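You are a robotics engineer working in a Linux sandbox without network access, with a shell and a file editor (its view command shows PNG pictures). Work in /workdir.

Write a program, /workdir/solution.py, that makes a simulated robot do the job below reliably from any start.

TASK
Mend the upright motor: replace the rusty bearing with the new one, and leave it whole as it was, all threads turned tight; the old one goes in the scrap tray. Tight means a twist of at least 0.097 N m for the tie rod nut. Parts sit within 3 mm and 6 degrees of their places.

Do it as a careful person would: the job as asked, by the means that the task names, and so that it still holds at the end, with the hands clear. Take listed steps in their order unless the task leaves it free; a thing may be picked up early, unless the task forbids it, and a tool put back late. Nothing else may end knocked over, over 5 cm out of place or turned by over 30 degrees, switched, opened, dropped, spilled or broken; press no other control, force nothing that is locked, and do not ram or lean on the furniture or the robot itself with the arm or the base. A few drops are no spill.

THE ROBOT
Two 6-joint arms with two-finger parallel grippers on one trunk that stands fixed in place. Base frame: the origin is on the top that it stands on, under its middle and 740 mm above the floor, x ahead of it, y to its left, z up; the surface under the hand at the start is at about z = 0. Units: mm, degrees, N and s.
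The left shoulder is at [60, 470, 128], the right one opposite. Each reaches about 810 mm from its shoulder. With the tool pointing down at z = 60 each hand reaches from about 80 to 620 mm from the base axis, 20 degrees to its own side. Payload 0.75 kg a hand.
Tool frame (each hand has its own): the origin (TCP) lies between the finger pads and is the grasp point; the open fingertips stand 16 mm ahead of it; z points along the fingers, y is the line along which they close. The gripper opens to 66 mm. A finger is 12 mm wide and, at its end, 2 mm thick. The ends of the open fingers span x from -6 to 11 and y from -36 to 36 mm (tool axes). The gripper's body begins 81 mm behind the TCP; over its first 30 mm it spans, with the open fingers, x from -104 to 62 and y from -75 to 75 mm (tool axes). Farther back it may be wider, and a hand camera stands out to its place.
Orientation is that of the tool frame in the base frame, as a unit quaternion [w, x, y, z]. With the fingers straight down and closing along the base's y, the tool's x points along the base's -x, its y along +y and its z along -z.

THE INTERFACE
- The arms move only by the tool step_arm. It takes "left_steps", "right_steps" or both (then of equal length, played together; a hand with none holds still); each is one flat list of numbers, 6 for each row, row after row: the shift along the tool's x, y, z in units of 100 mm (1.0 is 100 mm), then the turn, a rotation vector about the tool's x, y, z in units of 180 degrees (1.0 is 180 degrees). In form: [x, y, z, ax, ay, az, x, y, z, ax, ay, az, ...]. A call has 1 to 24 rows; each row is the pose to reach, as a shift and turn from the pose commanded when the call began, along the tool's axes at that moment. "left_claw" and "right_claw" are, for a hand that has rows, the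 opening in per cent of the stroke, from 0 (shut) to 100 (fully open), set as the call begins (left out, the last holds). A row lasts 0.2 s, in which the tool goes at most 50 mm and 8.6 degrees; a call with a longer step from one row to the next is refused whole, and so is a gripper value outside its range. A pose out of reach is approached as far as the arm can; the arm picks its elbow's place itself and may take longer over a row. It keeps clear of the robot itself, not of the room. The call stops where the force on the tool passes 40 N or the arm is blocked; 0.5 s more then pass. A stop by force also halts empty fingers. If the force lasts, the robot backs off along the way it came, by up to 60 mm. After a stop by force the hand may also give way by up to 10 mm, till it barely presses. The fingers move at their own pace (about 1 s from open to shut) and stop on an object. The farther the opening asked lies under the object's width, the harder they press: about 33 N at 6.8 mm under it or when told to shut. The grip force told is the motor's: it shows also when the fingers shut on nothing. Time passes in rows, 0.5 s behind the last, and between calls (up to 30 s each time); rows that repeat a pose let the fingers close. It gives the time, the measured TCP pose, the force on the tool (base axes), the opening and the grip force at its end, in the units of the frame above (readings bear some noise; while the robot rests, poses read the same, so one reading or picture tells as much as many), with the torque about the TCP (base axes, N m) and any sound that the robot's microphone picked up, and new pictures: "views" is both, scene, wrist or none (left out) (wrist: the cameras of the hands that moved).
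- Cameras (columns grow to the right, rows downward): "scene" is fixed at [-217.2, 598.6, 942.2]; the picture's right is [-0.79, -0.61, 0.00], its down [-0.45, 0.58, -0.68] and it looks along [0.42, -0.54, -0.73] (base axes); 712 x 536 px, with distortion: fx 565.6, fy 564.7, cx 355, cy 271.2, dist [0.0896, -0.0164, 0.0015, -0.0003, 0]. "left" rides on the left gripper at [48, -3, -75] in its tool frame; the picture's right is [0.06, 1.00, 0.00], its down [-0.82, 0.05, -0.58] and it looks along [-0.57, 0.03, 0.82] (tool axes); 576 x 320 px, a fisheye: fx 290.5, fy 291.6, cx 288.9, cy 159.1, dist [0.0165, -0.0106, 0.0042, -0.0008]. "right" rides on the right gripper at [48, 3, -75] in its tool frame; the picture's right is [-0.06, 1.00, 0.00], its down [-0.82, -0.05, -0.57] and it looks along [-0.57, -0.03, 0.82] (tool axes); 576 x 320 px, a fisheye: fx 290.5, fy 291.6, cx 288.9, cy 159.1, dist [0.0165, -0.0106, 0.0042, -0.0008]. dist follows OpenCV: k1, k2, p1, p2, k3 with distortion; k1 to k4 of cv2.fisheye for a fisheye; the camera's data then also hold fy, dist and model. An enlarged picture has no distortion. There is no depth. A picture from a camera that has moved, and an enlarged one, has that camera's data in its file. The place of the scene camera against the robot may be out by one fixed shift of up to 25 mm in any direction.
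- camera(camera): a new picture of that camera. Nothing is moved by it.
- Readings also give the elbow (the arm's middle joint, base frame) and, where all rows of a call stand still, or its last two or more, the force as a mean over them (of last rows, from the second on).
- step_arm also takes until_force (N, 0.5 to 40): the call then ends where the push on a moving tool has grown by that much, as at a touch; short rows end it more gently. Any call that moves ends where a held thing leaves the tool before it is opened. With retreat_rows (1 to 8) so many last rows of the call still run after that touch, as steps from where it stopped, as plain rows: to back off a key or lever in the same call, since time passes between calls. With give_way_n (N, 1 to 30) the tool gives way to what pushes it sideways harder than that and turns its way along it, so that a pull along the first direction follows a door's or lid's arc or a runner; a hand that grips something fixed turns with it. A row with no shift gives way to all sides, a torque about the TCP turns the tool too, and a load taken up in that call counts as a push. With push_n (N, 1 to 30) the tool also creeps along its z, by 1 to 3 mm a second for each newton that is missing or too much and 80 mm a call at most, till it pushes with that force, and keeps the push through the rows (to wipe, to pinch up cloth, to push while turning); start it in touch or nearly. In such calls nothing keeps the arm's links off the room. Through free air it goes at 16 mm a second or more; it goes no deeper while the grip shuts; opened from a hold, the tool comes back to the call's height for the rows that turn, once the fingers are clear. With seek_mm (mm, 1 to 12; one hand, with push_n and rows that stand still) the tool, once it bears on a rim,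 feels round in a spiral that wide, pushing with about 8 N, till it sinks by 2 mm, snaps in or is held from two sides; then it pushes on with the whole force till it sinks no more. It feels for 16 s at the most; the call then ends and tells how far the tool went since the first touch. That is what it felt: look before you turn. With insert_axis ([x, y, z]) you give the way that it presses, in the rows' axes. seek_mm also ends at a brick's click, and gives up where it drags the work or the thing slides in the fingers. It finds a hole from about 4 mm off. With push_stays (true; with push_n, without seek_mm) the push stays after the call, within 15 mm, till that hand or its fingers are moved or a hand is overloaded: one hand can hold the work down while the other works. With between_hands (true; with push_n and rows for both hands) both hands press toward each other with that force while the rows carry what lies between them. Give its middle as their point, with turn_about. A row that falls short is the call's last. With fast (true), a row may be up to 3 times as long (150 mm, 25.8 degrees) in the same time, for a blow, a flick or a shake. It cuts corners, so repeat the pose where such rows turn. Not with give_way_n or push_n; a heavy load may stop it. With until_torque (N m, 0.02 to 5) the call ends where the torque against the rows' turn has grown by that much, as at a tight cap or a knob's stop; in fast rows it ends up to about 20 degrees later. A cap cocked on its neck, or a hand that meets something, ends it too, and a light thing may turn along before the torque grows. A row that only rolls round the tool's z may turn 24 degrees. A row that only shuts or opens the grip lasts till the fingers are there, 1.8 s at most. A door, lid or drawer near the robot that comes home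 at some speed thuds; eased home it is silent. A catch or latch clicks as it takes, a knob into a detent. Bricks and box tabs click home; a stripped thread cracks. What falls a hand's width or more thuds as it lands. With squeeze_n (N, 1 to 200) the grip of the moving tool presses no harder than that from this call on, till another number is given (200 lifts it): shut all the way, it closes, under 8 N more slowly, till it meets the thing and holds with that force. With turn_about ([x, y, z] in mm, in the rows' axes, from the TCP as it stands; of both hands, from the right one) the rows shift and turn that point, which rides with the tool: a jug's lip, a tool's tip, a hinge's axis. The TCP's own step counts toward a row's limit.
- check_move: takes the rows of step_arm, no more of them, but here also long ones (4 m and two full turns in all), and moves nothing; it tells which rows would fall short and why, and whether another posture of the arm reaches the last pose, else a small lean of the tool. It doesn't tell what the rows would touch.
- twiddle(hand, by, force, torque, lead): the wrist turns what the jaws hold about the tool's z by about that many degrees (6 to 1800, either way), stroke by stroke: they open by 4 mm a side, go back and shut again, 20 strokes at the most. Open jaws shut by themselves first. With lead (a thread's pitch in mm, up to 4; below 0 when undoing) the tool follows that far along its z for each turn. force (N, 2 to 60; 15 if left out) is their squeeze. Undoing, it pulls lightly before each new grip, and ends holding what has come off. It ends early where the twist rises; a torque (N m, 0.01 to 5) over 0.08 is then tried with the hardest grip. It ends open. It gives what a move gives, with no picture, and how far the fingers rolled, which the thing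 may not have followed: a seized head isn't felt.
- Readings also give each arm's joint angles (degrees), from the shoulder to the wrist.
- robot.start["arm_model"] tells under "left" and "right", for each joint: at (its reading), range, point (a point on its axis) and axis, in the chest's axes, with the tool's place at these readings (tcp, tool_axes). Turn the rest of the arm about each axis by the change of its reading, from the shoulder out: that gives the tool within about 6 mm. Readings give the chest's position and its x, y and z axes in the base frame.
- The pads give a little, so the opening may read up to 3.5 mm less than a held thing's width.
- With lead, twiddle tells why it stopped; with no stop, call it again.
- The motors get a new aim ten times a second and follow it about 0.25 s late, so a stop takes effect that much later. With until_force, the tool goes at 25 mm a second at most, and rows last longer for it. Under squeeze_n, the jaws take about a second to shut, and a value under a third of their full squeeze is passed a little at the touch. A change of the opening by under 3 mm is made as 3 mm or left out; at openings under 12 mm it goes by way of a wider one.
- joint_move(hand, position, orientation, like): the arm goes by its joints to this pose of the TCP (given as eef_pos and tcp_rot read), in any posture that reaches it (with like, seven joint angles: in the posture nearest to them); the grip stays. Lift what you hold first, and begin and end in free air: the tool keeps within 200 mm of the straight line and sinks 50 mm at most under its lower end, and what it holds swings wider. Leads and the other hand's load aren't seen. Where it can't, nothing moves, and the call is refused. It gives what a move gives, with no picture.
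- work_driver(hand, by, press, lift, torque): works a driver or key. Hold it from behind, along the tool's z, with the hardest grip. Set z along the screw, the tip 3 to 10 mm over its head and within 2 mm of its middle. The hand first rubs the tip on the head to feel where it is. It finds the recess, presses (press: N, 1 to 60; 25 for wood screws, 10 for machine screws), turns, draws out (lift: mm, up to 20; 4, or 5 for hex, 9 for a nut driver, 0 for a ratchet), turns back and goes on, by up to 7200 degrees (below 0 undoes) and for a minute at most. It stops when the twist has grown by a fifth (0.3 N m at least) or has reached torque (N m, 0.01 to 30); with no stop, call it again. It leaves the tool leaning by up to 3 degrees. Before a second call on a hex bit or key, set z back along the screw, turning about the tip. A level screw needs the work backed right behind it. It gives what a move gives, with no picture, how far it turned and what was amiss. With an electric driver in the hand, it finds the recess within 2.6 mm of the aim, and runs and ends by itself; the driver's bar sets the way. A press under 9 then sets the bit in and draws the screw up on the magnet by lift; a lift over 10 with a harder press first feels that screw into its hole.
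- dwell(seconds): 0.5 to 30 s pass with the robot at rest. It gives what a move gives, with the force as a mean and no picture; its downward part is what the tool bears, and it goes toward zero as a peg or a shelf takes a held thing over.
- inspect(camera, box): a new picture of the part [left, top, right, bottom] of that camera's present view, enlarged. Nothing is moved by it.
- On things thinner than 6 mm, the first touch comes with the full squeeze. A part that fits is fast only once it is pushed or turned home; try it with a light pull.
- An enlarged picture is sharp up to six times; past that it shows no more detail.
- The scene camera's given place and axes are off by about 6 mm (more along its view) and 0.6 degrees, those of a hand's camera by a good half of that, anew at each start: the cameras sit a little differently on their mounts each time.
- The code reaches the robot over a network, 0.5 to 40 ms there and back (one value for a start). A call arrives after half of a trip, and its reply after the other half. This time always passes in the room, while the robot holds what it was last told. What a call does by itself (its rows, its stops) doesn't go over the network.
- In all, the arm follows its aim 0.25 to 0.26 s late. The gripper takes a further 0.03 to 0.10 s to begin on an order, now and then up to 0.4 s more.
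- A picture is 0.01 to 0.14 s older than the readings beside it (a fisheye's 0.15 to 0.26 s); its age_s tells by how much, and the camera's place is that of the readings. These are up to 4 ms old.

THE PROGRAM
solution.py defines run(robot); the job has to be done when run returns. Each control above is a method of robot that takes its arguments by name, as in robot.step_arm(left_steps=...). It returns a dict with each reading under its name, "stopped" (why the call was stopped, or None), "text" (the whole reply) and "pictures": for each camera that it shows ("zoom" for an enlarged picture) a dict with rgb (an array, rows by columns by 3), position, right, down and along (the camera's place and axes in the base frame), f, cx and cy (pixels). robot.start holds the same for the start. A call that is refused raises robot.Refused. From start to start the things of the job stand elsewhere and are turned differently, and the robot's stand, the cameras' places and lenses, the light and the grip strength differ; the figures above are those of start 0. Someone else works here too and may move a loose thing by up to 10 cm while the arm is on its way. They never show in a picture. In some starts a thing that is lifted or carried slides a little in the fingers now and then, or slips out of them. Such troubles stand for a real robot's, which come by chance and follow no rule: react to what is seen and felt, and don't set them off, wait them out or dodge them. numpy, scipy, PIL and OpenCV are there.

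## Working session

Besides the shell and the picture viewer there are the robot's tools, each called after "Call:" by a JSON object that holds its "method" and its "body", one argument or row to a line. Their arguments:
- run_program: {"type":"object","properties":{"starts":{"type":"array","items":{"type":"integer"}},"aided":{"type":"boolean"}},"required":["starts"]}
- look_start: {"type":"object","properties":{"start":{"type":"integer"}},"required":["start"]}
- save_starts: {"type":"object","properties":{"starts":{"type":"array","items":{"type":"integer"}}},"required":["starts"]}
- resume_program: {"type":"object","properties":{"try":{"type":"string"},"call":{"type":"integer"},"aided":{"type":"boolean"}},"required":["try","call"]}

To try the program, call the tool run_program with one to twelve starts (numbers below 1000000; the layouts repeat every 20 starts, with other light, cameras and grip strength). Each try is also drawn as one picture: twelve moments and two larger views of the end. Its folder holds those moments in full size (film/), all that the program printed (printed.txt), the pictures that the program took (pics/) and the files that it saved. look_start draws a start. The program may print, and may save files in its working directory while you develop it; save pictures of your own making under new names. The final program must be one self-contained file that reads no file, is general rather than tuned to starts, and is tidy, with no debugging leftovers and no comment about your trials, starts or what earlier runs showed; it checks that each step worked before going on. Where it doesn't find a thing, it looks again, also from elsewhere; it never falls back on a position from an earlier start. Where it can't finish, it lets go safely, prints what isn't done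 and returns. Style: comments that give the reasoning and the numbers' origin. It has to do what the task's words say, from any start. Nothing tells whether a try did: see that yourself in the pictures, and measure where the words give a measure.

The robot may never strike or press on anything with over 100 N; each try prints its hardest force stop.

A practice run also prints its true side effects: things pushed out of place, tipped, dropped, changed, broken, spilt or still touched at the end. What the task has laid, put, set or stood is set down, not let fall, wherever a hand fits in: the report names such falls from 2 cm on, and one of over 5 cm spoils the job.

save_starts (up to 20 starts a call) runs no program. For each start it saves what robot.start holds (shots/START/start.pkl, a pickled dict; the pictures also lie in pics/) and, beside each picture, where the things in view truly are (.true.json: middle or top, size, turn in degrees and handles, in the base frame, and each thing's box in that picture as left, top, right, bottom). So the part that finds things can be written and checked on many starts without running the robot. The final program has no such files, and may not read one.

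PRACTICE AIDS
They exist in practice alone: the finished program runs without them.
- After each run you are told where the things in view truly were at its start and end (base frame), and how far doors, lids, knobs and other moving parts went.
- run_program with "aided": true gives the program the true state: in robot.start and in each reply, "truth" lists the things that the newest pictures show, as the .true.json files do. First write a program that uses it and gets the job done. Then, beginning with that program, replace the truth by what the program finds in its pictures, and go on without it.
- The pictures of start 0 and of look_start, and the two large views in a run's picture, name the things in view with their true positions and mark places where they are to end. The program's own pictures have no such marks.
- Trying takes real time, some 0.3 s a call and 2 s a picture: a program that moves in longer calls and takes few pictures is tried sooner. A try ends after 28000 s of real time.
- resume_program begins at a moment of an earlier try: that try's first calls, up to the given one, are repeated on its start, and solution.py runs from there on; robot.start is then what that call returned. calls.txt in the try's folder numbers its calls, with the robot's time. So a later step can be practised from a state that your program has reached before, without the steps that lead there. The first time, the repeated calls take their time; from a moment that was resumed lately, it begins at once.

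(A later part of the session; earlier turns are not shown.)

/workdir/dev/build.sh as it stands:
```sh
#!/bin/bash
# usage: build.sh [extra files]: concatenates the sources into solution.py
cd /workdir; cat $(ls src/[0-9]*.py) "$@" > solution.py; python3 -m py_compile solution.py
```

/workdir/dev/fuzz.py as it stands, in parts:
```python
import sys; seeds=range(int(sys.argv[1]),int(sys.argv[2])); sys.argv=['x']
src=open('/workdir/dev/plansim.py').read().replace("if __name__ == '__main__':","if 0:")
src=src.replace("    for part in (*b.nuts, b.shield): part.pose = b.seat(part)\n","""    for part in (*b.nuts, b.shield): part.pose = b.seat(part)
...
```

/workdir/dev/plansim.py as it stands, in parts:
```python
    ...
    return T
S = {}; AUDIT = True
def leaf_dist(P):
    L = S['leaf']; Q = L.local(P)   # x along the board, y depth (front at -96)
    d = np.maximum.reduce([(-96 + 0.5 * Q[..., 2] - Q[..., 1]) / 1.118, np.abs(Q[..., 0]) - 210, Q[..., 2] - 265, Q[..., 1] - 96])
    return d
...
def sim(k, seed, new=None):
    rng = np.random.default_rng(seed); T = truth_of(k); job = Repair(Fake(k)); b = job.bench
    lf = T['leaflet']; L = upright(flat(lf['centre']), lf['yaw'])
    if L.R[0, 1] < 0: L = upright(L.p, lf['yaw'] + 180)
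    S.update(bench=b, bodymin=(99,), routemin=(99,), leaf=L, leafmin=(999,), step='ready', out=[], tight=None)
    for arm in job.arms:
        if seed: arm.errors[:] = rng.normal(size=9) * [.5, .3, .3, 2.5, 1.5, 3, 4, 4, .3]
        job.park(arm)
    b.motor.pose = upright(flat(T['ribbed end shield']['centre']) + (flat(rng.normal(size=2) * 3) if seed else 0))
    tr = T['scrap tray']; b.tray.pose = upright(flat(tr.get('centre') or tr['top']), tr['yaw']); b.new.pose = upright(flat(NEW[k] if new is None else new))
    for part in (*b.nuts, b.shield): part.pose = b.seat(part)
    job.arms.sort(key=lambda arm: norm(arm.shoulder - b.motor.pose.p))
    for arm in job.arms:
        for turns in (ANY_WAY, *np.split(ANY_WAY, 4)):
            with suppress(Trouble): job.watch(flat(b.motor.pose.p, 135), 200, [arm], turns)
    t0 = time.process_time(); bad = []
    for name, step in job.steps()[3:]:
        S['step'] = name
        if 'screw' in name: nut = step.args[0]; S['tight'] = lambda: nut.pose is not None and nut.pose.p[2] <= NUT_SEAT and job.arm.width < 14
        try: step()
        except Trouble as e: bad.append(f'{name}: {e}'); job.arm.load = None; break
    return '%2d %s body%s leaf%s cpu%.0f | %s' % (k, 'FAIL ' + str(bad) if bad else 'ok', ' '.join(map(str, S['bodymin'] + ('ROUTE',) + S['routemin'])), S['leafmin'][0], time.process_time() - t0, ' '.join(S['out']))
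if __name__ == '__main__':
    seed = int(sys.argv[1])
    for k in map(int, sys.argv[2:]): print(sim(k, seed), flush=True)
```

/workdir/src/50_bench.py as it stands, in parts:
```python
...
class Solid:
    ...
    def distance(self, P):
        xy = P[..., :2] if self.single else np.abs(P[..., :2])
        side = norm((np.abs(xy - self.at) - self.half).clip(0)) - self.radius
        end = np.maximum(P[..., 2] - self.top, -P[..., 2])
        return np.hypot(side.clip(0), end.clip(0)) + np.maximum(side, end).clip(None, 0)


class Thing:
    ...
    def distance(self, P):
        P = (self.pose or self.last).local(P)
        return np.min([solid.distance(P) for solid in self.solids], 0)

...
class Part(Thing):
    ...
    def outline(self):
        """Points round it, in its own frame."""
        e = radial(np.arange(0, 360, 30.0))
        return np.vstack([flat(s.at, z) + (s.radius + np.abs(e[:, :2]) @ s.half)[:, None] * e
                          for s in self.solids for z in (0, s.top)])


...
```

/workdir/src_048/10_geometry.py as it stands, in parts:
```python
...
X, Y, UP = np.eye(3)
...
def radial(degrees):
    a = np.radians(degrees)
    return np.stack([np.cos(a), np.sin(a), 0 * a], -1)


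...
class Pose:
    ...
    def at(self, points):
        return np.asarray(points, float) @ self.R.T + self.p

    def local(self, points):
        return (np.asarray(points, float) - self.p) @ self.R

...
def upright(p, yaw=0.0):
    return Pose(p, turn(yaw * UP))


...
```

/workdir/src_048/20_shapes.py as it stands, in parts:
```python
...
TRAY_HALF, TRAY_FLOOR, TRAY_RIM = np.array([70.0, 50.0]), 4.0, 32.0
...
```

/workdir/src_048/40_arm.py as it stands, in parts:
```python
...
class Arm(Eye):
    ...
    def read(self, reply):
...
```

```bash
cd /workdir; sed -n '/STEP 10/,$p' runs/050_start13/log.txt | head -120 | cut -c1-300
```

```text
==== STEP 10 screw the first nut tight #490 wall 1030 01:42:37
> find(first nut)  #490
> take(first nut, [<[202.6 119.6 143.5] y0.6 t0.0>..6])  #490
 > find(first nut)  #490
 > grasp(first nut, left, <[230.5 360.1  19. ] y94.8 t0.0>)  #490
  travel(left, <[230.5 360.1  64. ] y94.8 t0.0>) -> None q[ 33.4 -19.6 143.4  -0.5  56.5 -49.6] lag[-0.03  0.02  0.    0.22 -0.33  0.01] F[1. 0. 2.] w25.9 tip[231.2 360.6  48.3] (2c 0.1s)
   > spot(left, first nut, [230.5 360.1   0. ])  #494
    candidates(., [100.5 230.1], [360.5 490.1], 0.00) -> [[220.8 372.    0. ]] [221. 372.] v101 (0c 0.0s)
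    match_found(., [220.8 372.    0. ]) -> fit(0.09/12 <[222.9 370.5  -0.3] y26.7 t0.5> d[ 2.1 -1.5 -0.3  0.3  0.1  6.7]) first nut v102 (0c 0.3s)
  check(left, first nut) -> False None fit(0.09/12 <[222.9 370.5  -0.3] y26.7 t0.5> d[ 2.1 -1.5 -0.3  0.3  0.1  6.7]) v103 (4c 0.6s)
 < grasp -> False  (6c 0.8s)
 > find(first nut)  #496
  > search(first nut)  #496
   travel(left, <[295.2 469.6 215.3] y60.0 t15.0>) -> None q[  12.7  -27.4  120.   -14.2   83.  -104. ] lag[-0.28  0.21 -1.16 -0.41 -0.3  -0.27] F[-4.  0. -3.] w65.9 tip[296.3 472.2 199.7] (2c 0.1s)
   > spot(left, first nut)  #498
    candidates(., [-50, -520], [520, 520], 0.00) -> [[275.3 117.3   0. ]..17] [275. 117.] [221. 370.] [296. 289.] [490. 423.] [281. 140.] v104 (0c 0.3s)
    match_found(., [221.4 370.5   0. ]) -> fit(0.15/18 <[222.5 368.4  -0.6] y23.8 t0.9> d[ 1.1 -2.  -0.6 -0.7 -0.6  3.9]) first nut v105 (0c 0.3s)
    match_found(., [490.3 422.7   0. ]) -> fit(0.13/17 <[490.2 420.7   0.1] y-1.4 t0.5> d[ 0.  -2.1  0.1  0.   0.4 -1.5]) first nut v106 (0c 0.4s)
    match_found(., [281.1 139.8   0. ]) -> fit(0.11/14 <[281.8 135.9   4.4] y-17.4 t0.7> d[  0.7  -3.9   4.4   0.4  -0.  -17.5]) first nut v107 (0c 0.4s)
    match_found(., [496.1 466.7   0. ]) -> fit(0.11/13 <[495.2 466.8  -0.8] y48.1 t0.5> d[-0.8  0.1 -0.8 -0.1  0.3  8.1]) first nut v108 (0c 0.3s)
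   > spot(scene, first nut)  #504
    candidates(., [-50, -520], [520, 520], 0.00) -> [[ 189.  -128.3    0. ]..201] [ 189. -128.] [255. 310.] [192. 385.] [180. -39.] [421. 346.] v109 (0c 0.3s)
    match_found(., [421.4 345.6   0. ]) -> fit(0.12/15 <[421.2 346.4  -0.7] y39.6 t0.9> d[-0.1  0.9 -0.7 -0.   0.5 -0.4]) first nut v110 (0c 0.4s)
    match_found(., [466.2 420.3   0. ]) -> fit(0.18/21 <[465.4 419.8  -0.5] y37.7 t0.5> d[-0.8 -0.5 -0.5  0.   0.2 -2.3]) first nut v111 (0c 0.4s)
    match_found(., [380.7 206.1   0. ]) -> fit(0.19/22 <[379.9 205.7  -0.2] y16.9 t0.5> d[-0.9 -0.5 -0.2  0.1 -0.3 -3.1]) first nut v112 (0c 0.4s)
    match_found(., [402.3 292.5   0. ]) -> fit(0.18/24 <[400.7 291.4  -0.4] y29.3 t0.5> d[ -1.5  -1.   -0.4  -0.1   0.1 -10.7]) first nut v113 (0c 0.4s)
   travel(left, <[ 92.8 281.3 215.3] y180.0 t15.0>) -> None q[ 66.1 -28.6 120.8  13.4  94.   68.4] lag[ 0.66  0.07 -0.94  0.2  -0.25  0.81] F[ 0.  4. -2.] w65.9 tip[ 90.8 280.9 200.3] (1c 0.1s)
   > spot(left, first nut)  #510
    candidates(., [-50, -520], [520, 520], 0.00) -> [[222.2 373.    0. ]..33] [222. 373.] [294. 289.] [423. 200.] [26. -6.] [275. 127.] v114 (0c 0.3s)
    match_found(., [222.2 373.    0. ]) -> fit(0.15/20 <[221.6 372.8  -0.8] y-10.9 t0.4> d[ -0.6  -0.2  -0.8  -0.2  -0.4 -10.9]) first nut v115 (0c 0.3s)
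    match_found(., [423.  200.3   0. ]) -> fit(0.17/20 <[425.  202.    1.3] y-12.4 t0.9> d[  2.1   1.6   1.3   0.2   0.4 -12.4]) first nut v116 (0c 0.4s)
    match_found(., [413.1 226.1   0. ]) -> fit(0.10/14 <[413.8 226.8   0.8] y42.8 t0.4> d[ 0.6  0.7  0.8 -0.1 -0.4  2.8]) first nut v117 (0c 0.3s)
    match_found(., [429.7 258.4   0. ]) -> fit(0.10/12 <[426.  259.7  -5.5] y21.2 t0.5> d[-3.7  1.3 -5.5 -0.1 -0.1  1.2]) first nut v118 (0c 0.3s)
   travel(left, <[197.2 278.7 215.3] y-0.0 t15.0>) -> None q[  66.6  -28.3  120.6  -13.9   81.6 -109.8] lag[ 0.08 -0.2  -0.08 -0.26 -0.11 -0.28] F[ 0. -0.  2.] w65.9 tip[200.9 278.3 200.1] (2c 0.1s)
   > spot(left, first nut)  #518
    candidates(., [-50, -520], [520, 520], 0.00) -> [[261.2  73.4   0. ]..48] [261.  73.] [277. 122.] [222. 373.] [210. -26.] [247. -42.] v119 (0c 0.3s)
    match_found(., [222.2 373.    0. ]) -> fit(0.17/23 <[219.2 370.8   0.3] y-3.9 t0.3> d[-3.  -2.1  0.3 -0.1  0.3 -3.9]) first nut v120 (0c 0.4s)
   travel(left, <[188.3 213.2 215.3] y105.0 t15.0>) -> None q[ 66.1  -3.5  98.1  -2.9 100.6  -7.1] lag[-0.31 -0.3  -0.92  0.17 -0.06  0.33] F[-2.  6. -2.] w65.9 tip[186.3 216.5 200.1] (1c 0.1s)
   > spot(left, first nut)  #522
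    candidates(., [-50, -520], [520, 520], 0.00) -> [[267.8  80.8   0. ]..81] [268.  81.] [145.  80.] [128. 122.] [277. 123.] [294. 289.] v121 (0c 0.3s)
    match_found(., [438.  294.1   0. ]) -> fit(0.15/20 <[437.8 294.5   0.9] y23.2 t0.2> d[-0.2  0.3  0.9  0.1  0.3  3.2]) first nut v122 (0c 0.4s)
    match_found(., [495.2 336.4   0. ]) -> fit(0.11/14 <[498.2 337.3   3.4] y10.2 t1.3> d[ 3.1  0.9  3.4  0.   0.6 10.3]) first nut v123 (0c 0.3s)
    match_found(., [454.6 280.8   0. ]) -> fit(0.17/20 <[454.9 279.6  -0.2] y14.7 t0.2> d[ 0.3 -1.2 -0.2  0.2  0.  -5.2]) first nut v124 (0c 0.4s)
    match_found(., [506.9 455.1   0. ]) -> fit(0.15/18 <[508.3 455.3   1.1] y10.1 t0.6> d[ 1.4  0.2  1.1 -0.5  0.3 10.2]) first nut v125 (0c 0.4s)
   travel(left, <[151.9 229.4 190. ] y60.0 t5.0>) -> None q[ 72.7 -16.1 114.5  -4.   85.2 -44.1] lag[-0.09 -0.11  0.25  0.02 -0.38 -0.25] F[ 1. -0.  2.] w65.9 tip[152.6 229.9 175. ] (1c 0.0s)
   > spot(left, first nut)  #529
    candidates(., [-50, -520], [520, 520], 0.00) -> [[277.  123.2   0. ]..53] [277. 123.] [128. 123.] [147.  73.] [155. -73.] [137. -49.] v126 (0c 0.3s)
    match_found(., [394.8 182.1   0. ]) -> fit(0.14/17 <[400.3 179.1   5.3] y23.5 t0.2> d[ 5.5 -3.   5.3 -0.1  0.1  3.5]) first nut v127 (0c 0.3s)
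    match_found(., [ -1.  -94.3   0. ]) -> fit(0.14/16 <[ -1.1 -96.5   3. ] y2.5 t0.2> d[-0.1 -2.2  3.   0.   0.2  2.5]) first nut v128 (0c 0.3s)
   travel(left, <[221.3  71.7 190. ] y90.0 t5.0>) -> None q[ 69.3  16.7  75.6  -2.   91.9 -18.8] lag[-0.28 -0.39 -1.34  0.16  0.28  0.37] F[-4.  8. -3.] w65.9 tip[221.5  74.  173.3] (1c 0.1s)
   > spot(left, first nut)  #534
    candidates(., [-50, -520], [520, 520], 0.00) -> [[262.9 104.1   0. ]..64] [263. 104.] [135. 104.] [ 233. -149.] [256.  87.] [ 191. -132.] v129 (0c 0.3s)
    travel(left, <[285.  437.2 310. ] y180.0 t0.0>) -> None q[  8.7 -22.7  96.6  -0.1 105.9  10.6] lag[-0.22 -0.7  -0.07  0.02 -0.16 -0.01] F[ 4. -1.  4.] w65.9 tip[284.6 437.2 295.5] (3c 0.1s)
   travel(right, <[ 149.7 -230.6  190. ] y-60.0 t5.0>) -> None q[ 72.8 -17.1 115.   -4.8  86.3 -48.3] lag[-0.11 -0.31  0.69 -0.07 -0.96  0.18] F[1. 0. 2.] w65.9 tip[ 149.5 -231.3  175.7] (4c 0.2s)
   > spot(right, first nut)  #540
    candidates(., [-50, -520], [520, 520], 0.00) -> [[128.4 -18.8   0. ]..45] [128. -19.] [118. 215.] [145.  52.] [104.  97.] [125. -37.] v130 (0c 0.2s)
    match_found(., [125.1 -37.    0. ]) -> fit(0.13/18 <[124.7 -32.    4.9] y28.4 t0.6> d[-0.4  5.   4.9  0.5  0.1  8.4]) first nut v131 (0c 0.3s)
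    match_found(., [ 222.2 -217.9    0. ]) -> fit(0.11/14 <[ 223.9 -217.5    0.6] y-5.1 t0.9> d[ 1.7  0.4  0.6  0.9 -0.2 -5.1]) first nut v132 (0c 0.3s)
   travel(right, <[ 220.1 -399.   213.9] y-90.0 t15.0>) -> None q[ 38.1 -31.4 123.  -13.3  97.4 -53.9] lag[-0.89 -0.12 -0.32 -0.08 -0.16 -0.84] F[3. 4. 3.] w65.9 tip[ 217.1 -403.7  197.5] (2c 0.1s)
   > spot(right, first nut)  #546
    candidates(., [-50, -520], [520, 520], 0.00) -> [[ 228.8 -147.4    0. ]..22] [ 229. -147.] [ 296. -168.] [ 167. -108.] [ 216. -234.] [158. -90.] v133 (0c 0.2s)
    match_found(., [ 215.6 -233.7    0. ]) -> fit(0.14/17 <[ 218.1 -225.7    5.8] y25.2 t0.1> d[ 2.5  8.   5.8  0.  -0.1  5.2]) first nut v134 (0c 0.3s)
   travel(right, <[ 189.  -279.9  213.9] y-0.0 t15.0>) -> None q[  68.4  -29.3  121.8  -15.3   82.6 -111.5] lag[-0.23  0.07 -0.98 -0.08 -0.31 -1.  ] F[-1. -4. -4.] w65.9 tip[ 192.9 -278.3  196.7] (2c 0.1s)
   > spot(right, first nut)  #551
    candidates(., [-50, -520], [520, 520], 0.00) -> [[257.9  49.3   0. ]..61] [258.  49.] [274. -16.] [277. -35.] [ 229. -144.] [189.   4.] v135 (0c 0.3s)
    match_found(., [277.  -35.3   0. ]) -> fit(0.17/22 <[276.1 -30.1   4. ] y34.6 t0.9> d[-0.9  5.2  4.   0.3  0.3 -5.4]) first nut v136 (0c 0.3s)
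    match_found(., [ 218.1 -217.1    0. ]) -> fit(0.11/16 <[ 215.9 -218.3    0.1] y-1.8 t0.4> d[ -2.1  -1.2   0.1   0.1   0.9 -41.7]) first nut v137 (0c 0.3s)
    match_found(., [ 164.1 -422.9    0. ]) -> fit(0.14/10 <[ 161.1 -428.4    3.3] y18.6 t0.4> d[-3.  -5.5  3.3 -0.1  0.2 -1.5]) first nut v138 (0c 0.3s)
    match_found(., [ 205.6 -226.2    0. ]) -> fit(0.08/10 <[ 206.3 -224.     0.4] y55.5 t0.6> d[ 0.8  2.3  0.4 -0.1  0.1 15.5]) first nut v139 (0c 0.3s)
  ! search: the first nut is nowhere to be seen
 ! find: the first nut is nowhere to be seen
! take: the first nut is nowhere to be seen
TROUBLE the first nut is nowhere to be seen
   TRUE ribbed end shield [200.0, 50.0, 139.0] [156.0, 112.0, 28.0] yaw -90.0 tilt 0
   TRUE tie rod nut [294.0, 287.0, 6.0] [15.0, 13.0, 11.0] yaw 14.0 tilt 0
   TRUE tie rod nut [222.0, 371.0, 7.0] [15.0, 13.0, 11.0] yaw 26.0 tilt 90
   TRUE rusty bearing [228.0, -150.0, 10.0] [35.0, 35.0, 11.0] yaw 176.0 tilt 0
   TRUE scrap tray None [128.0, 88.0] yaw 116.0 tilt None
   TRUE scrap tray [226.0, -150.0, 16.0] [140.0, 100.0, 32.0] yaw 116.0 tilt 0
   TRUE leaflet [531.0, 356.0, 133.0] [420.0, 193.0, 265.0] yaw -103.0 tilt 0
> recover()  #558
> find(first nut)  #562
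 > search(first nut)  #562
   travel(right, <[ 285. -437.  310.] y180.0 t0.0>) -> None q[  8.  -22.9  97.1  -1.3 106.5   6.6] lag[-0.53  0.18 -1.05  0.25 -0.15  0.2 ] F[-4.  1. -4.] w65.9 tip[ 285.5 -438.2  292.9] (3c 0.1s)
  travel(left, <[289.9 463.2 213.9] y60.0 t15.0>) -> None q[  14.5  -28.   120.7  -14.6   83.4 -101.8] lag[ 0.26 -0.71 -0.05 -0.26 -0.2   0.24] F[ 4. -0.  3.] w65.9 tip[291.6 467.4 198.5] (4c 0.2s)
  > spot(left, first nut)  #566
   candidates(., [-50, -520], [520, 520], 0.00) -> [[221.4 371.3   0. ]..17] [221. 371.] [276. 118.] [296. 290.] [491. 424.] [281. 140.] v140 (0c 0.3s)
   match_found(., [221.4 371.3   0. ]) -> fit(0.15/18 <[223.7 370.3  -0.4] y51.5 t0.2> d[ 2.3 -1.1 -0.4  0.   0.  11.5]) first nut v141 (0c 0.3s)
   match_found(., [491.1 423.6   0. ]) -> fit(0.14/18 <[491.5 421.5   0.4] y-1.7 t0.4> d[ 0.5 -2.   0.4 -0.1  0.2 -1.8]) first nut v142 (0c 0.3s)
   match_found(., [281.1 139.8   0. ]) -> fit(0.23/30 <[280.9 134.5   6.3] y30.0 t1.1> d[ -0.1  -5.2   6.3  -0.3   1.  -10. ]) first nut v143 (0c 0.3s)
   match_found(., [496.9 466.7   0. ]) -> fit(0.12/14 <[496.8 467.4  -0.1] y49.4 t0.6> d[-0.   0.7 -0.1  0.1 -0.   9.5]) first nut v144 (0c 0.3s)
  > spot(scene, first nut)  #572
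   candidates(., [-50, -520], [520, 520], 0.00) -> [[ 189.  -128.3    0. ]..206] [ 189. -128.] [255. 310.] [192. 385.] [180. -39.] [245.  -9.] v145 (0c 0.3s)
   match_found(., [466.2 421.1   0. ]) -> fit(0.17/23 <[465.1 419.9  -0.4] y34.6 t0.6> d[-1.  -1.2 -0.4 -0.   0.3 -5.4]) first nut v146 (0c 0.3s)
   match_found(., [380.7 206.1   0. ]) -> fit(0.19/23 <[379.9 205.6  -0.2] y16.9 t0.7> d[-0.9 -0.5 -0.2  0.1 -0.3 -3.1]) first nut v147 (0c 0.3s)
   match_found(., [443. 353.   0.]) -> fit(0.16/22 <[450.1 349.5   8.4] y33.0 t0.2> d[ 7.2 -3.6  8.4 -0.3  0.3 -7. ]) first nut v148 (0c 0.3s)
   match_found(., [418.1 349.7   0. ]) -> fit(0.18/22 <[417.4 348.7   0.3] y26.5 t0.2> d[-0.6 -1.   0.3  0.2  0.2  6.5]) first nut v149 (0c 0.3s)
  travel(left, <[ 92.8 281.3 215.3] y180.0 t15.0>) -> None q[ 66.6 -28.5 121.   13.2  94.   68.8] lag[ 0.25  0.11 -1.11  0.39 -0.16  0.36] F[-1.  5. -3.] w65.9 tip[ 89.2 281.6 198.5] (2c 0.1s)
  > spot(left, first nut)  #579
   candidates(., [-50, -520], [520, 520], 0.00) -> [[222.2 373.    0. ]..30] [222. 373.] [293. 289.] [423. 200.] [1. 4.] [26. -7.] v150 (0c 0.2s)
   match_found(., [222.2 373.    0. ]) -> fit(0.16/21 <[220.9 372.5  -0.2] y17.2 t0.4> d[-1.3 -0.4 -0.2  0.1  0.3 -2.8]) first nut v151 (0c 0.3s)
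   match_found(., [423.  200.3   0. ]) -> fit(0.17/20 <[425.1 201.7   1.3] y44.0 t0.5> d[2.1 1.3 1.3 0.1 0.5 4. ]) first nut v152 (0c 0.3s)
   match_found(., [413.1 226.1   0. ]) -> fit(0.10/12 <[413.8 226.5   0.7] y-4.0 t0.7> d[ 0.6  0.4  0.7 -0.  -0.5 -4. ]) first nut v153 (0c 0.3s)
   match_found(., [394.  181.3   0. ]) -> fit(0.11/13 <[394.8 187.6  -0.9] y40.3 t0.6> d[ 0.8  6.4 -0.9 -0.3 -0.4  0.3]) first nut v154 (0c 0.3s)
  travel(left, <[197.2 278.7 215.3] y-0.0 t15.0>) -> None q[  66.6  -28.3  120.7  -13.9   81.6 -109.6] lag[-0.12 -0.09 -0.2  -0.16 -0.04 -0.67] F[ 0. -2.  3.] w65.9 tip[200.7 278.6 199.8] (3c 0.1s)
  > spot(left, first nut)  #588
   candidates(., [-50, -520], [520, 520], 0.00) -> [[262.   73.4   0. ]..49] [262.  73.] [277. 123.] [222. 373.] [248. -42.] [210. -26.] v155 (0c 0.2s)
   match_found(., [222.2 373.    0. ]) -> fit(0.16/21 <[219.2 371.    0.4] y-2.7 t0.6> d[-2.9 -1.9  0.4 -0.1  0.5 -2.7]) first nut v156 (0c 0.3s)
  travel(left, <[188.3 213.2 215.3] y105.0 t15.0>) -> None q[ 65.8  -3.4  98.2  -2.6 100.3  -7.4] lag[-0.15 -0.27 -1.11 -0.06  0.31  0.31] F[-2.  6. -3.] w65.9 tip[186.8 216.  198.8] (1c 0.1s)
  > spot(left, first nut)  #592
   candidates(., [-50, -520], [520, 520], 0.00) -> [[267.   80.8   0. ]..78] [267.  81.] [128. 123.] [144.  80.] [277. 123.] [294. 289.] v157 (0c 0.2s)
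   match_found(., [438.  294.1   0. ]) -> fit(0.15/20 <[438.4 294.5   0.9] y3.1 t0.7> d[ 0.4  0.3  0.9  0.2 -0.3  3.1]) first nut v158 (0c 0.3s)
   match_found(., [495.2 336.4   0. ]) -> fit(0.10/13 <[495.6 335.9   0.6] y21.8 t0.5> d[ 0.4 -0.6  0.6  0.3 -0.7  1.7]) first nut v159 (0c 0.3s)
   match_found(., [454.6 280.8   0. ]) -> fit(0.15/19 <[455.  279.5  -0.2] y37.1 t0.1> d[ 0.4 -1.4 -0.2 -0.   0.2 -2.9]) first nut v160 (0c 0.3s)
   match_found(., [506.9 455.1   0. ]) -> fit(0.15/18 <[507.3 456.6   1.1] y43.9 t1.0> d[ 0.5  1.6  1.1 -0.4 -0.1  3.9]) first nut v161 (0c 0.3s)
  travel(left, <[151.9 229.4 190. ] y60.0 t5.0>) -> None q[ 72.5 -16.  114.6  -4.1  85.1 -44.5] lag[ 0.15 -0.15 -0.01  0.06 -0.08 -0.03] F[ 0. -0.  3.] w65.9 tip[153.9 230.5 173.9] (1c 0.0s)
  > spot(left, first nut)  #599
   candidates(., [-50, -520], [520, 520], 0.00) -> [[277.8 123.2   0. ]..51] [278. 123.] [128. 122.] [147.  72.] [154. -74.] [107.  33.] v162 (0c 0.3s)
   match_found(., [ -1.  -95.1   0. ]) -> fit(0.17/22 <[ -1.5 -97.2   2.8] y3.3 t0.0> d[-0.4 -2.1  2.8 -0.1  0.1  3.2]) first nut v163 (0c 0.3s)
   match_found(., [-44.2 402.    0. ]) -> fit(0.15/19 <[-35.2 408.7  -3.4] y11.5 t0.3> d[ 9.   6.7 -3.4 -0.3  0.2 11.5]) first nut v164 (0c 0.3s)
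```

```bash
cd /workdir; for f in runs/0{31,35,36,41,48,50}_start*/printed.txt; do if grep -qvE "^(The motor is mended|done)" $f; then echo "$f: $(grep -vE '^(The motor is mended|done)' $f | cut -c1-150 | sort | uniq -c | tr '\n' ';')"; fi; done; echo; grep -l "left the tool\|leaves the tool\|slid" runs/*/log.txt 2>/dev/null | head -30
```

```text
runs/031_start0/printed.txt:       1 put the rusty bearing in the scrap tray - no hand gets at [ 208. -156.    4.];      2 put the rusty bearing in the scrap tray - the rusty bearing is nowhere to be seen;      1 take the second nut off - something is under the second nut;
runs/031_start12/printed.txt:       3 put the new bearing on - the new bearing is not seated;      1 take the second nut off - something is under the second nut;
runs/031_start14/printed.txt:       3 put the new bearing on - no hand gets at [90. 51.  1.];
runs/031_start3/printed.txt:       2 take the end shield off - the end shield is nowhere to be seen;      1 take the end shield off - the left arm was stopped: stopped in row 5 (left hand): the held thing left the tool; the commanded pose is now the measured;
runs/031_start4/printed.txt:       1 take the second nut off - no hand gets at [ 190. -120.    0.];
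runs/031_start5/printed.txt:       1 put the new bearing on - the new bearing is not seated;      1 take the end shield off - the end shield did not come away: stopped in row 14 (left hand): the held thing left the tool; the commanded pose is now the;
runs/031_start6/printed.txt:       3 screw the second nut tight - the hand has met something on its way to the second nut;
runs/031_start8/printed.txt:       1 put the rusty bearing in the scrap tray - no hand gets at [ 226. -143.    4.];      2 put the rusty bearing in the scrap tray - the rusty bearing is nowhere to be seen;      1 take the first nut off - something is under the first nut;      1 take the second nut off - something is under the second nut;
runs/031_start9/printed.txt:       2 put the end shield on - no hand gets at [  48. -272.    0.];      1 put the end shield on - the right arm was stopped: stopped in row 5 (right hand): the held thing left the tool; the commanded pose is now the measured;      1 put the new bearing on - the new bearing is not seated;
runs/035_start17/printed.txt:       1 screw the second nut tight - the right arm can't reach [136. -18.  19.];
runs/035_start2/printed.txt:       1 put the new bearing on - the right arm was stopped: stopped in row 5 (right hand): the held thing left the tool; the commanded pose is now the measure;
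runs/035_start5/printed.txt:       1 put the rusty bearing in the scrap tray - the right arm was stopped: stopped in row 13 (right hand): the held thing left the tool; the commanded pose ;
runs/035_start8/printed.txt:       1 put the end shield on - the left arm was stopped: stopped in row 7 (left hand): the held thing left the tool; the commanded pose is now the measured o;
runs/035_start9/printed.txt:       1 put the new bearing on - the right arm was stopped: stopped in row 4 (right hand): the held thing left the tool; the commanded pose is now the measure;
runs/036_start24/printed.txt:       1 put the new bearing on - the right arm was stopped: the held thing left the tool;      1 put the rusty bearing in the scrap tray - the right arm was stopped: the held thing left the tool;      1 take the end shield off - the left arm was stopped: the held thing left the tool;      1 take the second nut off - no hand gets at [ 230. -100.    4.];
runs/036_start27/printed.txt:       1 put the end shield on - the left arm was stopped: the held thing left the tool;      1 put the new bearing on - the right arm was stopped: the held thing left the tool;      1 put the rusty bearing in the scrap tray - the right arm was stopped: the held thing left the tool;
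runs/036_start30/printed.txt:       1 put the end shield on - the left arm was stopped: the held thing left the tool;      1 put the new bearing on - the left arm was stopped: the held thing left the tool;      1 put the rusty bearing in the scrap tray - the right arm was stopped: the held thing left the tool;      1 take the end shield off - the fingers have missed the end shield;      1 take the end shield off - the left arm was stopped: the held thing left the tool;
runs/036_start31/printed.txt:       1 put the end shield on - the left arm was stopped: the held thing left the tool;      1 put the rusty bearing in the scrap tray - the right arm was stopped: the held thing left the tool;      1 put the rusty bearing in the scrap tray - the rusty bearing is nowhere to be seen;
runs/036_start33/printed.txt:       1 put the new bearing on - the right arm was stopped: the held thing left the tool;      1 put the rusty bearing in the scrap tray - the right arm was stopped: the held thing left the tool;      1 take the end shield off - the left arm was stopped: the held thing left the tool;
runs/036_start35/printed.txt:       1 put the end shield on - the left arm was stopped: the held thing left the tool;      1 put the new bearing on - the right arm was stopped: the held thing left the tool;      1 put the rusty bearing in the scrap tray - the right arm was stopped: the held thing left the tool;
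runs/036_start36/printed.txt:       4 put the rusty bearing in the scrap tray - the right arm has no clear way to [ 97. -22.  58.];      1 put the rusty bearing in the scrap tray - the right arm was stopped: the held thing left the tool;
runs/036_start38/printed.txt:       1 put the new bearing on - the right arm was stopped: the held thing left the tool;      1 put the rusty bearing in the scrap tray - the right arm was stopped: the held thing left the tool;      1 take the end shield off - the left arm was stopped: the held thing left the tool;
runs/036_start41/printed.txt:       1 put the rusty bearing in the scrap tray - the right arm was stopped: the held thing left the tool;      1 put the rusty bearing in the scrap tray - the rusty bearing can't be got hold of;      3 put the rusty bearing in the scrap tray - the rusty bearing is hemmed in;      1 take the end shield off - the left arm is at the end of its reach;
runs/036_start43/printed.txt:       1 put the end shield on - the left arm was stopped: the held thing left the tool;      1 put the new bearing on - the right arm was stopped: the held thing left the tool;      1 put the rusty bearing in the scrap tray - the right arm was stopped: the held thing left the tool;
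runs/036_start49/printed.txt:       1 put the rusty bearing in the scrap tray - the right arm was stopped: the held thing left the tool;      4 put the rusty bearing in the scrap tray - the rusty bearing is hemmed in;      1 take the end shield off - the right arm was stopped: stopped in row 5 (right hand): the force on the tool passed its limit at 40 N (the readings are f;      1 take the end shield off - the right arm was stopped: the held thing left the tool;
runs/036_start54/printed.txt:       1 put the new bearing on - the right arm was stopped: the held thing left the tool;      1 put the rusty bearing in the scrap tray - the right arm was stopped: the held thing left the tool;      1 take the end shield off - the right arm was stopped: the held thing left the tool;
runs/041_start64/printed.txt:       1 While trying to put the new bearing on: the right arm can't reach [177.  49. 205.].;      1 While trying to put the new bearing on: the right arm was stopped: stopped in row 8 (right hand): the held thing left the tool; the commanded pose is ;
runs/041_start67/printed.txt:       1 While trying to put the new bearing on: the new bearing is not on the motor.;
runs/048_start70/printed.txt:       1 Not done: screw the second nut tight;      1 While trying to screw the second nut tight: the fingers have missed the second nut.;      4 While trying to screw the second nut tight: the second nut is hemmed in.;
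runs/048_start73/printed.txt:       1 While trying to put the rusty bearing in the scrap tray: the rusty bearing has not been set down as it should.;      1 While trying to take the end shield off: the left arm was stopped: stopped in row 10 (left hand): the held thing left the tool; the commanded pose is ;
runs/048_start74/printed.txt:       1 While trying to put the rusty bearing in the scrap tray: the fingers have missed the rusty bearing.;
runs/048_start77/printed.txt:       1 While trying to put the rusty bearing in the scrap tray: the right arm can't reach [ 180. -205.   63.].;
runs/048_start79/printed.txt:       1 While trying to put the end shield on: the left arm was stopped: stopped in row 5 (left hand): the held thing left the tool; the commanded pose is now;
runs/048_start84/printed.txt:       1 Not done: screw the first nut tight; screw the second nut tight;      5 While trying to screw the first nut tight: the first nut is hemmed in.;
runs/050_start1/printed.txt:       1 take the second nut off - the right arm has no clear way to [ 170. -303.   49.];
runs/050_start13/printed.txt:       3 screw the first nut tight - the first nut is nowhere to be seen;      1 take the second nut off - the second nut has not been set down as it should;
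runs/050_start4/printed.txt:       1 take the second nut off - the right arm has no clear way to [ 180. -310.   51.];

runs/030_start5/log.txt
runs/031_start3/log.txt
runs/031_start5/log.txt
runs/031_start9/log.txt
runs/035_start2/log.txt
runs/035_start5/log.txt
runs/035_start8/log.txt
runs/035_start9/log.txt
runs/036_start24/log.txt
runs/036_start27/log.txt
runs/036_start30/log.txt
runs/036_start31/log.txt
runs/036_start33/log.txt
runs/036_start35/log.txt
runs/036_start36/log.txt
runs/036_start38/log.txt
runs/036_start41/log.txt
runs/036_start43/log.txt
runs/036_start49/log.txt
runs/036_start54/log.txt
runs/037_start2/log.txt
runs/038_start2/log.txt
runs/040_start2/log.txt
```

```bash
cd /workdir; for s in 0 1 4 10 11; do echo "=== $s"; sed -n '/STEP 10/,/STEP 11/p' runs/050_start$s/log.txt | grep -E "check_hold|grasp\(|check\(" | head -7 | cut -c1-220; done; echo; sed -n '200,235p' runs/050_start1/log.txt | cut -c1-260
```

```text
=== 0
 > grasp(first nut, left, <[208.9 -40.   19. ] y54.8 t0.0>)  #496
  check(left, first nut) -> True <[208.4 -40.3   0.1] y135.0 t0.0> fit(0.45/63 <[208.4 -40.3   0.1] y135.0 t0.6> d[-0.5 -0.3  0.1 -0.6 -0.1  0.2]) v110 (2c 0.3s)
   check_hold(left) -> None v111 0.40 held [ 0.15  0.07 17.24] [ -0.8   0.1 101. ] d[-0.6 -0.6  1.6 -1.   0.1 -1. ] q[ 74.2  42.   64.8  -0.8  75.3 -52.1] lag[ 0.19 -2.14 -0.87 -0.02  0.   -0.25] F[0] w13.4 tip[204.8 -34
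   check_hold(left) -> None v112 0.43 held [ 0.12  0.07 17.22] [ -0.9  -0.1 100.9] d[-0.  -0.3  0.5 -0.1  0.2  0.1] q[ 74.3  41.1  63.3  -0.8  77.9 -52.1] lag[ 0.16 -2.06 -1.04  0.03 -0.11 -0.29] F[0] w13.4 tip[204.5 -34
 check_hold(left) -> None v114 0.50 held [ 0.16  0.09 17.14] [ -0.7   0.1 101. ] d[ 0.   0.   0.1  0.3  0.  -0.1] q[ 66.   -3.5 103.4  -0.7  80.7 -15. ] lag[-0.57 -0.17 -0.21  0.02  0.11 -0.14] F[0] w13.4 tip[196.7 165.2
 check_hold(left) -> None v115 0.57 held [ 0.17  0.07 17.15] [ -0.7   0.  101.5] d[-0.   0.1 -0.1  0.   0.1 -0.5] q[ 65.6  -2.7 106.1  -0.9  77.3 -14.7] lag[-0.03 -0.49 -0.12  0.22 -0.05 -0.24] F[0] w13.4 tip[200.  166.6
 check(left, first nut) -> True <[199.6 167.  143.4] y178.5 t0.0> fit(0.60/70 <[199.6 167.  143.4] y178.5 t0.6> d[  0.    0.2  -0.1   0.2   0.  -21.4]) v117 (3c 0.6s)
=== 1
 > grasp(first nut, left, <[211.2  40.2  19.3] y135.1 t4.0>)  #476
  check(left, first nut) -> True <[212.1  39.    0. ] y165.5 t0.0> fit(0.52/69 <[212.1  39.   -0.6] y165.5 t0.4> d[ 0.2 -0.6 -0.6 -0.2 -0.4  0.3]) v092 (2c 0.3s)
   check_hold(left) -> None v093 0.66 held [ 0.7   0.09 18.72] [  4.2   1.1 150.1] d[ 0.8 -0.1  0.2 -0.7 -0.5  0. ] q[70.5 23.3 94.   1.1 59.4 28.2] lag[ 0.39 -1.71 -0.77  0.03  0.08  0.28] F[0] w13.8 tip[212.8  39.   25
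 check_hold(left) -> None v095 0.59 held [ 0.82  0.06 18.52] [  4.2   1.  150.3] d[-0.   0.1  0.2 -0.1  0.1 -0.2] q[ 73.   32.   51.4   4.3  93.5 -15.7] lag[ 0.32 -0.98 -0.23  0.12 -0.39 -0.39] F[0] w13.8 tip[202.6 -34.7
 check_hold(left) -> None v096 0.61 held [ 0.86  0.06 18.49] [  4.2   1.  150.3] d[ 0.1  0.2  0.1  0.1 -0.1 -0. ] q[ 73.   31.4  56.2   3.9  89.4 -15.7] lag[-0.2  -2.05  0.34  0.3  -0.57 -0.43] F[0] w13.8 tip[203.8 -33.4
 check(left, first nut) -> True <[204.  -31.8 143.4] y120.0 t0.0> fit(0.59/69 <[204.  -31.8 143.4] y120.0 t0.3> d[ 0.   0.4  0.2  0.2 -0.1 -0.2]) v098 (3c 0.7s)
 check(left, first nut) -> True <[203.9 -31.8 142.5] y-179.7 t0.0> fit(0.62/73 <[203.9 -31.8 142.5] y-179.7 t0.6> d[ -0.1   0.4   0.1   0.2   0.1 -18.5]) v100 (3c 0.6s)
=== 4
 > grasp(first nut, left, <[230.  360.4  19. ] y115.5 t0.0>)  #448
  check(left, first nut) -> True <[230.6 360.2   0. ] y-44.9 t0.0> fit(0.53/63 <[230.6 360.2  -0.3] y-44.9 t0.8> d[ 0.6 -0.1 -0.3 -0.8 -0.3 -0.4]) v097 (2c 0.3s)
   check_hold(left) -> None v098 0.55 held [-0.19  0.17 18.63] [ -0.3  -0.8 -20.2] d[-0.  -0.1 -0.3 -0.5 -0.7  0.3] q[ 32.4 -15.8 146.4   0.9  53.  -31.1] lag[-0.12 -0.81 -0.82  0.01  0.21 -0.27] F[0] w13.7 tip[226.  363
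 check_hold(left) -> None v100 0.66 held [-0.15  0.16 18.43] [ -0.1  -1.1 -20.4] d[-0.1  0.   0.2 -0.2 -0.2  0.2] q[73.7  1.6 96.5  2.1 84.2 54.9] lag[ 0.23 -0.25 -1.12 -0.02  0.11  0.21] F[0] w13.7 tip[157.1 119.  167.6
 check_hold(left) -> None v101 0.66 held [-0.09  0.17 18.36] [ -0.2  -1.  -20.3] d[-0.   0.  -0.   0.   0.1 -0.1] q[73.6  2.7 98.9  1.9 81.3 54.6] lag[ 0.32 -0.34  0.13  0.13 -0.53  0.49] F[0] w13.7 tip[158.4 118.8 148.6
 check(left, first nut) -> True <[158.  119.1 143.4] y-1.2 t0.0> fit(0.59/69 <[158.  119.1 143.4] y-1.2 t0.1> d[ 0.   0.6  0.2 -0.  -0.1 -1.5]) v103 (3c 0.8s)
 check(left, first nut) -> True <[158.  119.2 142.5] y58.0 t0.0> fit(0.63/74 <[158.  119.2 142.5] y58.0 t0.4> d[  0.    0.6   0.1  -0.1   0.1 -19.7]) v105 (3c 0.7s)
=== 10
 > grasp(first nut, left, <[170.9 259.2  19. ] y-110.3 t0.0>)  #421
  check(left, first nut) -> True <[171.  259.7   0. ] y85.6 t0.0> fit(0.48/57 <[171.  259.7  -0.2] y85.6 t0.2> d[ 0.1  0.4 -0.2 -0.2 -0.1 -4.1]) v089 (2c 0.2s)
   check_hold(left) -> None v090 0.65 held [-0.    0.14 17.1 ] [ -0.1  -0.7 -23.6] d[-0.6  0.5 -0.1  0.7 -0.1  3.8] q[ 61.  -10.  140.8   3.3  50.2 126. ] lag[-0.13 -0.98 -0.77  0.03  0.11  0.08] F[0] w13.7 tip[169.  266
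 check_hold(left) -> None v092 0.54 held [ 0.15  0.16 16.88] [ -0.2  -0.7 -24.1] d[-0.   0.1  0.2 -0.  -0.1  0.6] q[ 63.8  -4.8 104.1   3.4  81.1 -20.4] lag[ 0.21 -0.14 -1.    0.21  0.05 -0.48] F[0] w13.7 tip[202.4 170.8
 check_hold(left) -> None v093 0.60 held [ 0.09  0.15 16.99] [ -0.1  -0.7 -24. ] d[-0.  -0.1 -0.3 -0.1  0.  -0.1] q[ 63.8  -4.  107.    3.4  77.3 -21.1] lag[-0.17 -0.13 -0.22  0.19  0.1  -0.37] F[0] w13.7 tip[202.4 169.9
 check(left, first nut) -> True <[202.3 170.5 143.7] y-60.6 t0.0> fit(0.57/67 <[202.3 170.5 143.7] y-0.6 t0.4> d[-0.1  0.4  0.5 -0.  -0.1 19.1]) v095 (3c 0.7s)
 check(left, first nut) -> True <[202.1 170.6 142.4] y11.1 t0.0> fit(0.60/71 <[202.1 170.6 142.4] y11.1 t0.3> d[ -0.2   0.5  -0.2  -0.2   0.2 -18.6]) v097 (3c 0.7s)
=== 11
 > grasp(first nut, left, <[210.1 320.5  19. ] y104.9 t0.0>)  #432
  check(left, first nut) -> True <[209.8 320.5   0. ] y134.6 t0.0> fit(0.50/69 <[209.8 320.5  -1.1] y134.6 t0.5> d[-0.4 -0.  -1.1 -0.4 -0.3 -0.2]) v095 (2c 0.2s)
   check_hold(left) -> None v096 0.49 held [-0.13  0.11 17.85] [ -1.3  -0.1 149.9] d[-0.2 -0.3 -0.6 -0.6 -0.4  0.4] q[ 46.3 -13.9 144.7  -0.1  49.6 -31.3] lag[ 0.2  -0.92 -0.72  0.01  0.14  0.06] F[0] w14.0 tip[205.5 324
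 check_hold(left) -> None v098 0.59 held [-0.08  0.1  17.82] [ -1.2  -0.3 150. ] d[ 0.   0.   0.   0.   0.2 -0.1] q[ 71.4  13.7  80.   -0.1  86.3 -20.8] lag[ 0.34 -0.54 -0.53  0.07 -0.31 -0.24] F[0] w14.0 tip[202.   70.2
 check_hold(left) -> None v099 0.60 held [-0.1   0.08 17.89] [ -1.1  -0.3 150.1] d[-0.   0.  -0.3  0.1  0.  -0.2] q[ 71.1  14.2  83.3   0.2  82.6 -20.4] lag[-0.04 -0.68 -0.02 -0.09 -0.01 -0.22] F[0] w14.0 tip[202.7  70.7
 check(left, first nut) -> True <[202.4  71.2 143.4] y120.8 t0.0> fit(0.57/68 <[202.4  71.2 143.4] y-179.2 t0.4> d[-0.1  0.5  0.3  0.4 -0.1 20. ]) v101 (3c 0.7s)
 check(left, first nut) -> True <[202.4  71.  142.5] y-174.8 t0.0> fit(0.62/73 <[202.4  71.  142.5] y-174.8 t0.2> d[-0.2  0.4  0.2 -0.2 -0.1  1. ]) v103 (3c 0.7s)

> lift(right, second nut)  #266
 shift([ 0.   0.  21.5]) -> None q[  63.6   -4.1  104.     2.7   81.6 -166.8] lag[ 0.21 -1.35 -0.78 -0.08 -0.25 -0.  ] F[-1.  0. -4.] w12.0 tip[ 203.5 -170.1  163.6] foot<[ 204.1 -170.   161.2] y-123.8 t0.9> (1c 0.0s)
 check_hold(right) -> None v057 0.52 held [-0.4  -0.03 18.82] [ 0.3 -1.2  0. ] d[-0.8 -0.4 -0.  -0.5  0.8 -0.9] q[  63.6   -4.2  104.     2.7   81.6 -166.8] lag[ 0.21 -1.3  -0.76 -0.08 -0.26 -0.  ] F[0] w12.0 tip[ 203.5 -170.1  164. ] foot<[ 203.2 -170.4  161.
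> carry(right, [<[ 169.9 -302.9    0. ] y0.0 t0.0>..24], 30)  #269
 ! travel: the right arm has no clear way to [ 170. -303.   49.]
! carry: the right arm has no clear way to [ 170. -303.   49.]
TROUBLE the right arm has no clear way to [ 170. -303.   49.]
   TRUE ribbed end shield [200.0, -100.0, 139.0] [156.0, 112.0, 28.0] yaw -90.0 tilt 0
   TRUE new bearing [52.0, -149.0, 6.0] [35.0, 35.0, 11.0] yaw -102.0 tilt 0
   TRUE tie rod nut [208.0, 39.0, 6.0] [15.0, 13.0, 11.0] yaw 105.0 tilt 0
   TRUE tie rod nut [199.0, -169.0, 167.0] [15.0, 13.0, 11.0] yaw 175.0 tilt 1
   TRUE scrap tray None [128.0, 88.0] yaw -5.0 tilt None
   TRUE scrap tray [222.0, -324.0, 16.0] [140.0, 100.0, 32.0] yaw -5.0 tilt 0
   TRUE leaflet [460.0, 180.0, 133.0] [420.0, 193.0, 265.0] yaw -104.0 tilt 0
> recover()  #270
 > free_spot(second nut, [ 202.9 -170.1  161.5], [[0, right, <[-0.4 -0.  18.8] y-180.0 t1.2>]])  #271
 < free_spot -> [<[ 110. -280.    0.] y0.0 t0.0>..24]  (0c 2.8s)
 > carry(right, [<[ 110. -280.    0.] y0.0 t0.0>..24], 30)  #271
  travel(right, <[ 110.1 -280.1   48.8] y-120.0 t1.2>) -> None q[ 73.8 -18.2 145.9   3.2  54.4  18.5] lag[ 0.07 -0.19  0.11  0.15 -0.12 -0.21] F[1. 0. 2.] w12.0 tip[ 110.4 -279.5   32.2] foot<[ 110.6 -279.3   29.4] y60.0 t0.4> (3c 0.2s)
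 < carry -> <[ 110. -280.    0.] y60.0 t0.0>  (3c 0.2s)
 > set_down(right, <[ 110. -280.    0.] y60.0 t0.0>)  #274
  check_hold(right) -> None v058 0.69 held [-0.36  0.02 18.62] [ 0.2 -1.1  0.1] d[-0.2 -0.5 -1.  -0.   0.1 -0. ] q[ 73.8 -18.  146.    3.2  54.2  18.5] lag[ 0.07 -0.34 -0.04  0.16  0.1  -0.24] F[0] w12.0 tip[ 110.3 -280.1   31. ] foot<[ 110.4 -279.8   28.4] y5
  shift([-0.  -0.  -9.1]) -> None q[ 74.2 -13.  149.    3.   45.8  19. ] lag[ 0.13  0.45  0.28  0.34 -0.78 -0.38] F[ 1. -3. 19.] w12.0 tip[ 109.9 -279.7    1.9] foot<[ 110.  -279.5   -0.8] y59.9 t0.2> (1c 0.0s)
  > release(right)  #278
> find(second nut)  #284
> find(second nut)  #284
   TRUE ribbed end shield [200.0, -100.0, 139.0] [156.0, 112.0, 28.0] yaw -90.0 tilt 0
   TRUE new bearing [52.0, -149.0, 6.0] [35.0, 35.0, 11.0] yaw -102.0 tilt 0
   TRUE tie rod nut [208.0, 39.0, 6.0] [15.0, 13.0, 11.0] yaw 105.0 tilt 0
   TRUE tie rod nut [106.0, -280.0, 6.0] [15.0, 13.0, 11.0] yaw 0.0 tilt 0
CHECKPOINT 6 call 286 t 415.7
==== STEP 6 take the end shield off #286 wall 646 01:36:09
> find(end shield)  #286
> put_aside(end shield)  #286
 > free_spot(end shield, [ 204.2 -100.3  125. ], [[0.06, right, <[ 3.   0.  29.5] y180.0 t0.0>], [1.36, left, <[-2.2  0.  30. ] y-119.0 t16.0>]])  #286
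    travel(right, <[ 285.  -437.2  310. ] y180.0 t0.0>) -> None q[  7.2 -22.6  97.1   2.5 106.8  12.5] lag[-0.4  -0.12 -1.11 -0.07 -0.25  0.06] F[-4. -1. -5.] w66.0 tip[ 285.4 -436.9  292. ] (2c 0.1s)
```

```bash
cd /workdir; dev/build.sh; nproc; cat > dev/fuzznut.py <<'E'
import sys; seeds=range(int(sys.argv[1]),int(sys.argv[2])); sys.argv=['x']
src=open('/workdir/dev/plansim.py').read().replace("if __name__ == '__main__':","if 0:").replace("AUDIT = True","AUDIT = False")
src=src.replace("        S['step'] = name\n","""        S['step'] = name
        if name.startswith('screw the %s' % ('first', 'second')[seed % 2]):
            S['out'].clear(); thing = step.args[0]; home = thing.pose
            for _ in range(200):
                thing.pose = upright(home.p + rng.uniform(30, 100) * radial(rng.uniform(0, 360)), rng.uniform(0, 360))
                rim = thing.pose.at(thing.outline()[:12] + 5 * UP)
                if b.distance(rim, thing).min() > 3 and rim[:, 0].min() > -15 and leaf_dist(rim).min() > 5 and (np.abs(b.tray.pose.local(thing.pose.p)[:2]) > TRAY_HALF).any(): break
            S['out'].append('%s %s>%s room %.0f' % (thing.name, home.p[:2].round(), thing.pose.p[:2].round(), b.distance(rim, thing).min()))
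""")
exec(src)
for seed in seeds: print(seed, sim(int(np.random.default_rng(seed).integers(20)), seed)[:460], flush=True)
E
for a in 0 1 2 3; do (OMP_NUM_THREADS=1 timeout 560 python3 dev/fuzznut.py $((1000+a*25)) $((1025+a*25)) > /tmp/fn$a.txt 2>&1 &) ; done; sleep 565; cat /tmp/fn?.txt | wc -l; cat /tmp/fn?.txt | grep -c FAIL; cat /tmp/fn?.txt | grep -E "FAIL|DRAG|Error" | cut -c1-420
```

```text
2
32
0
```

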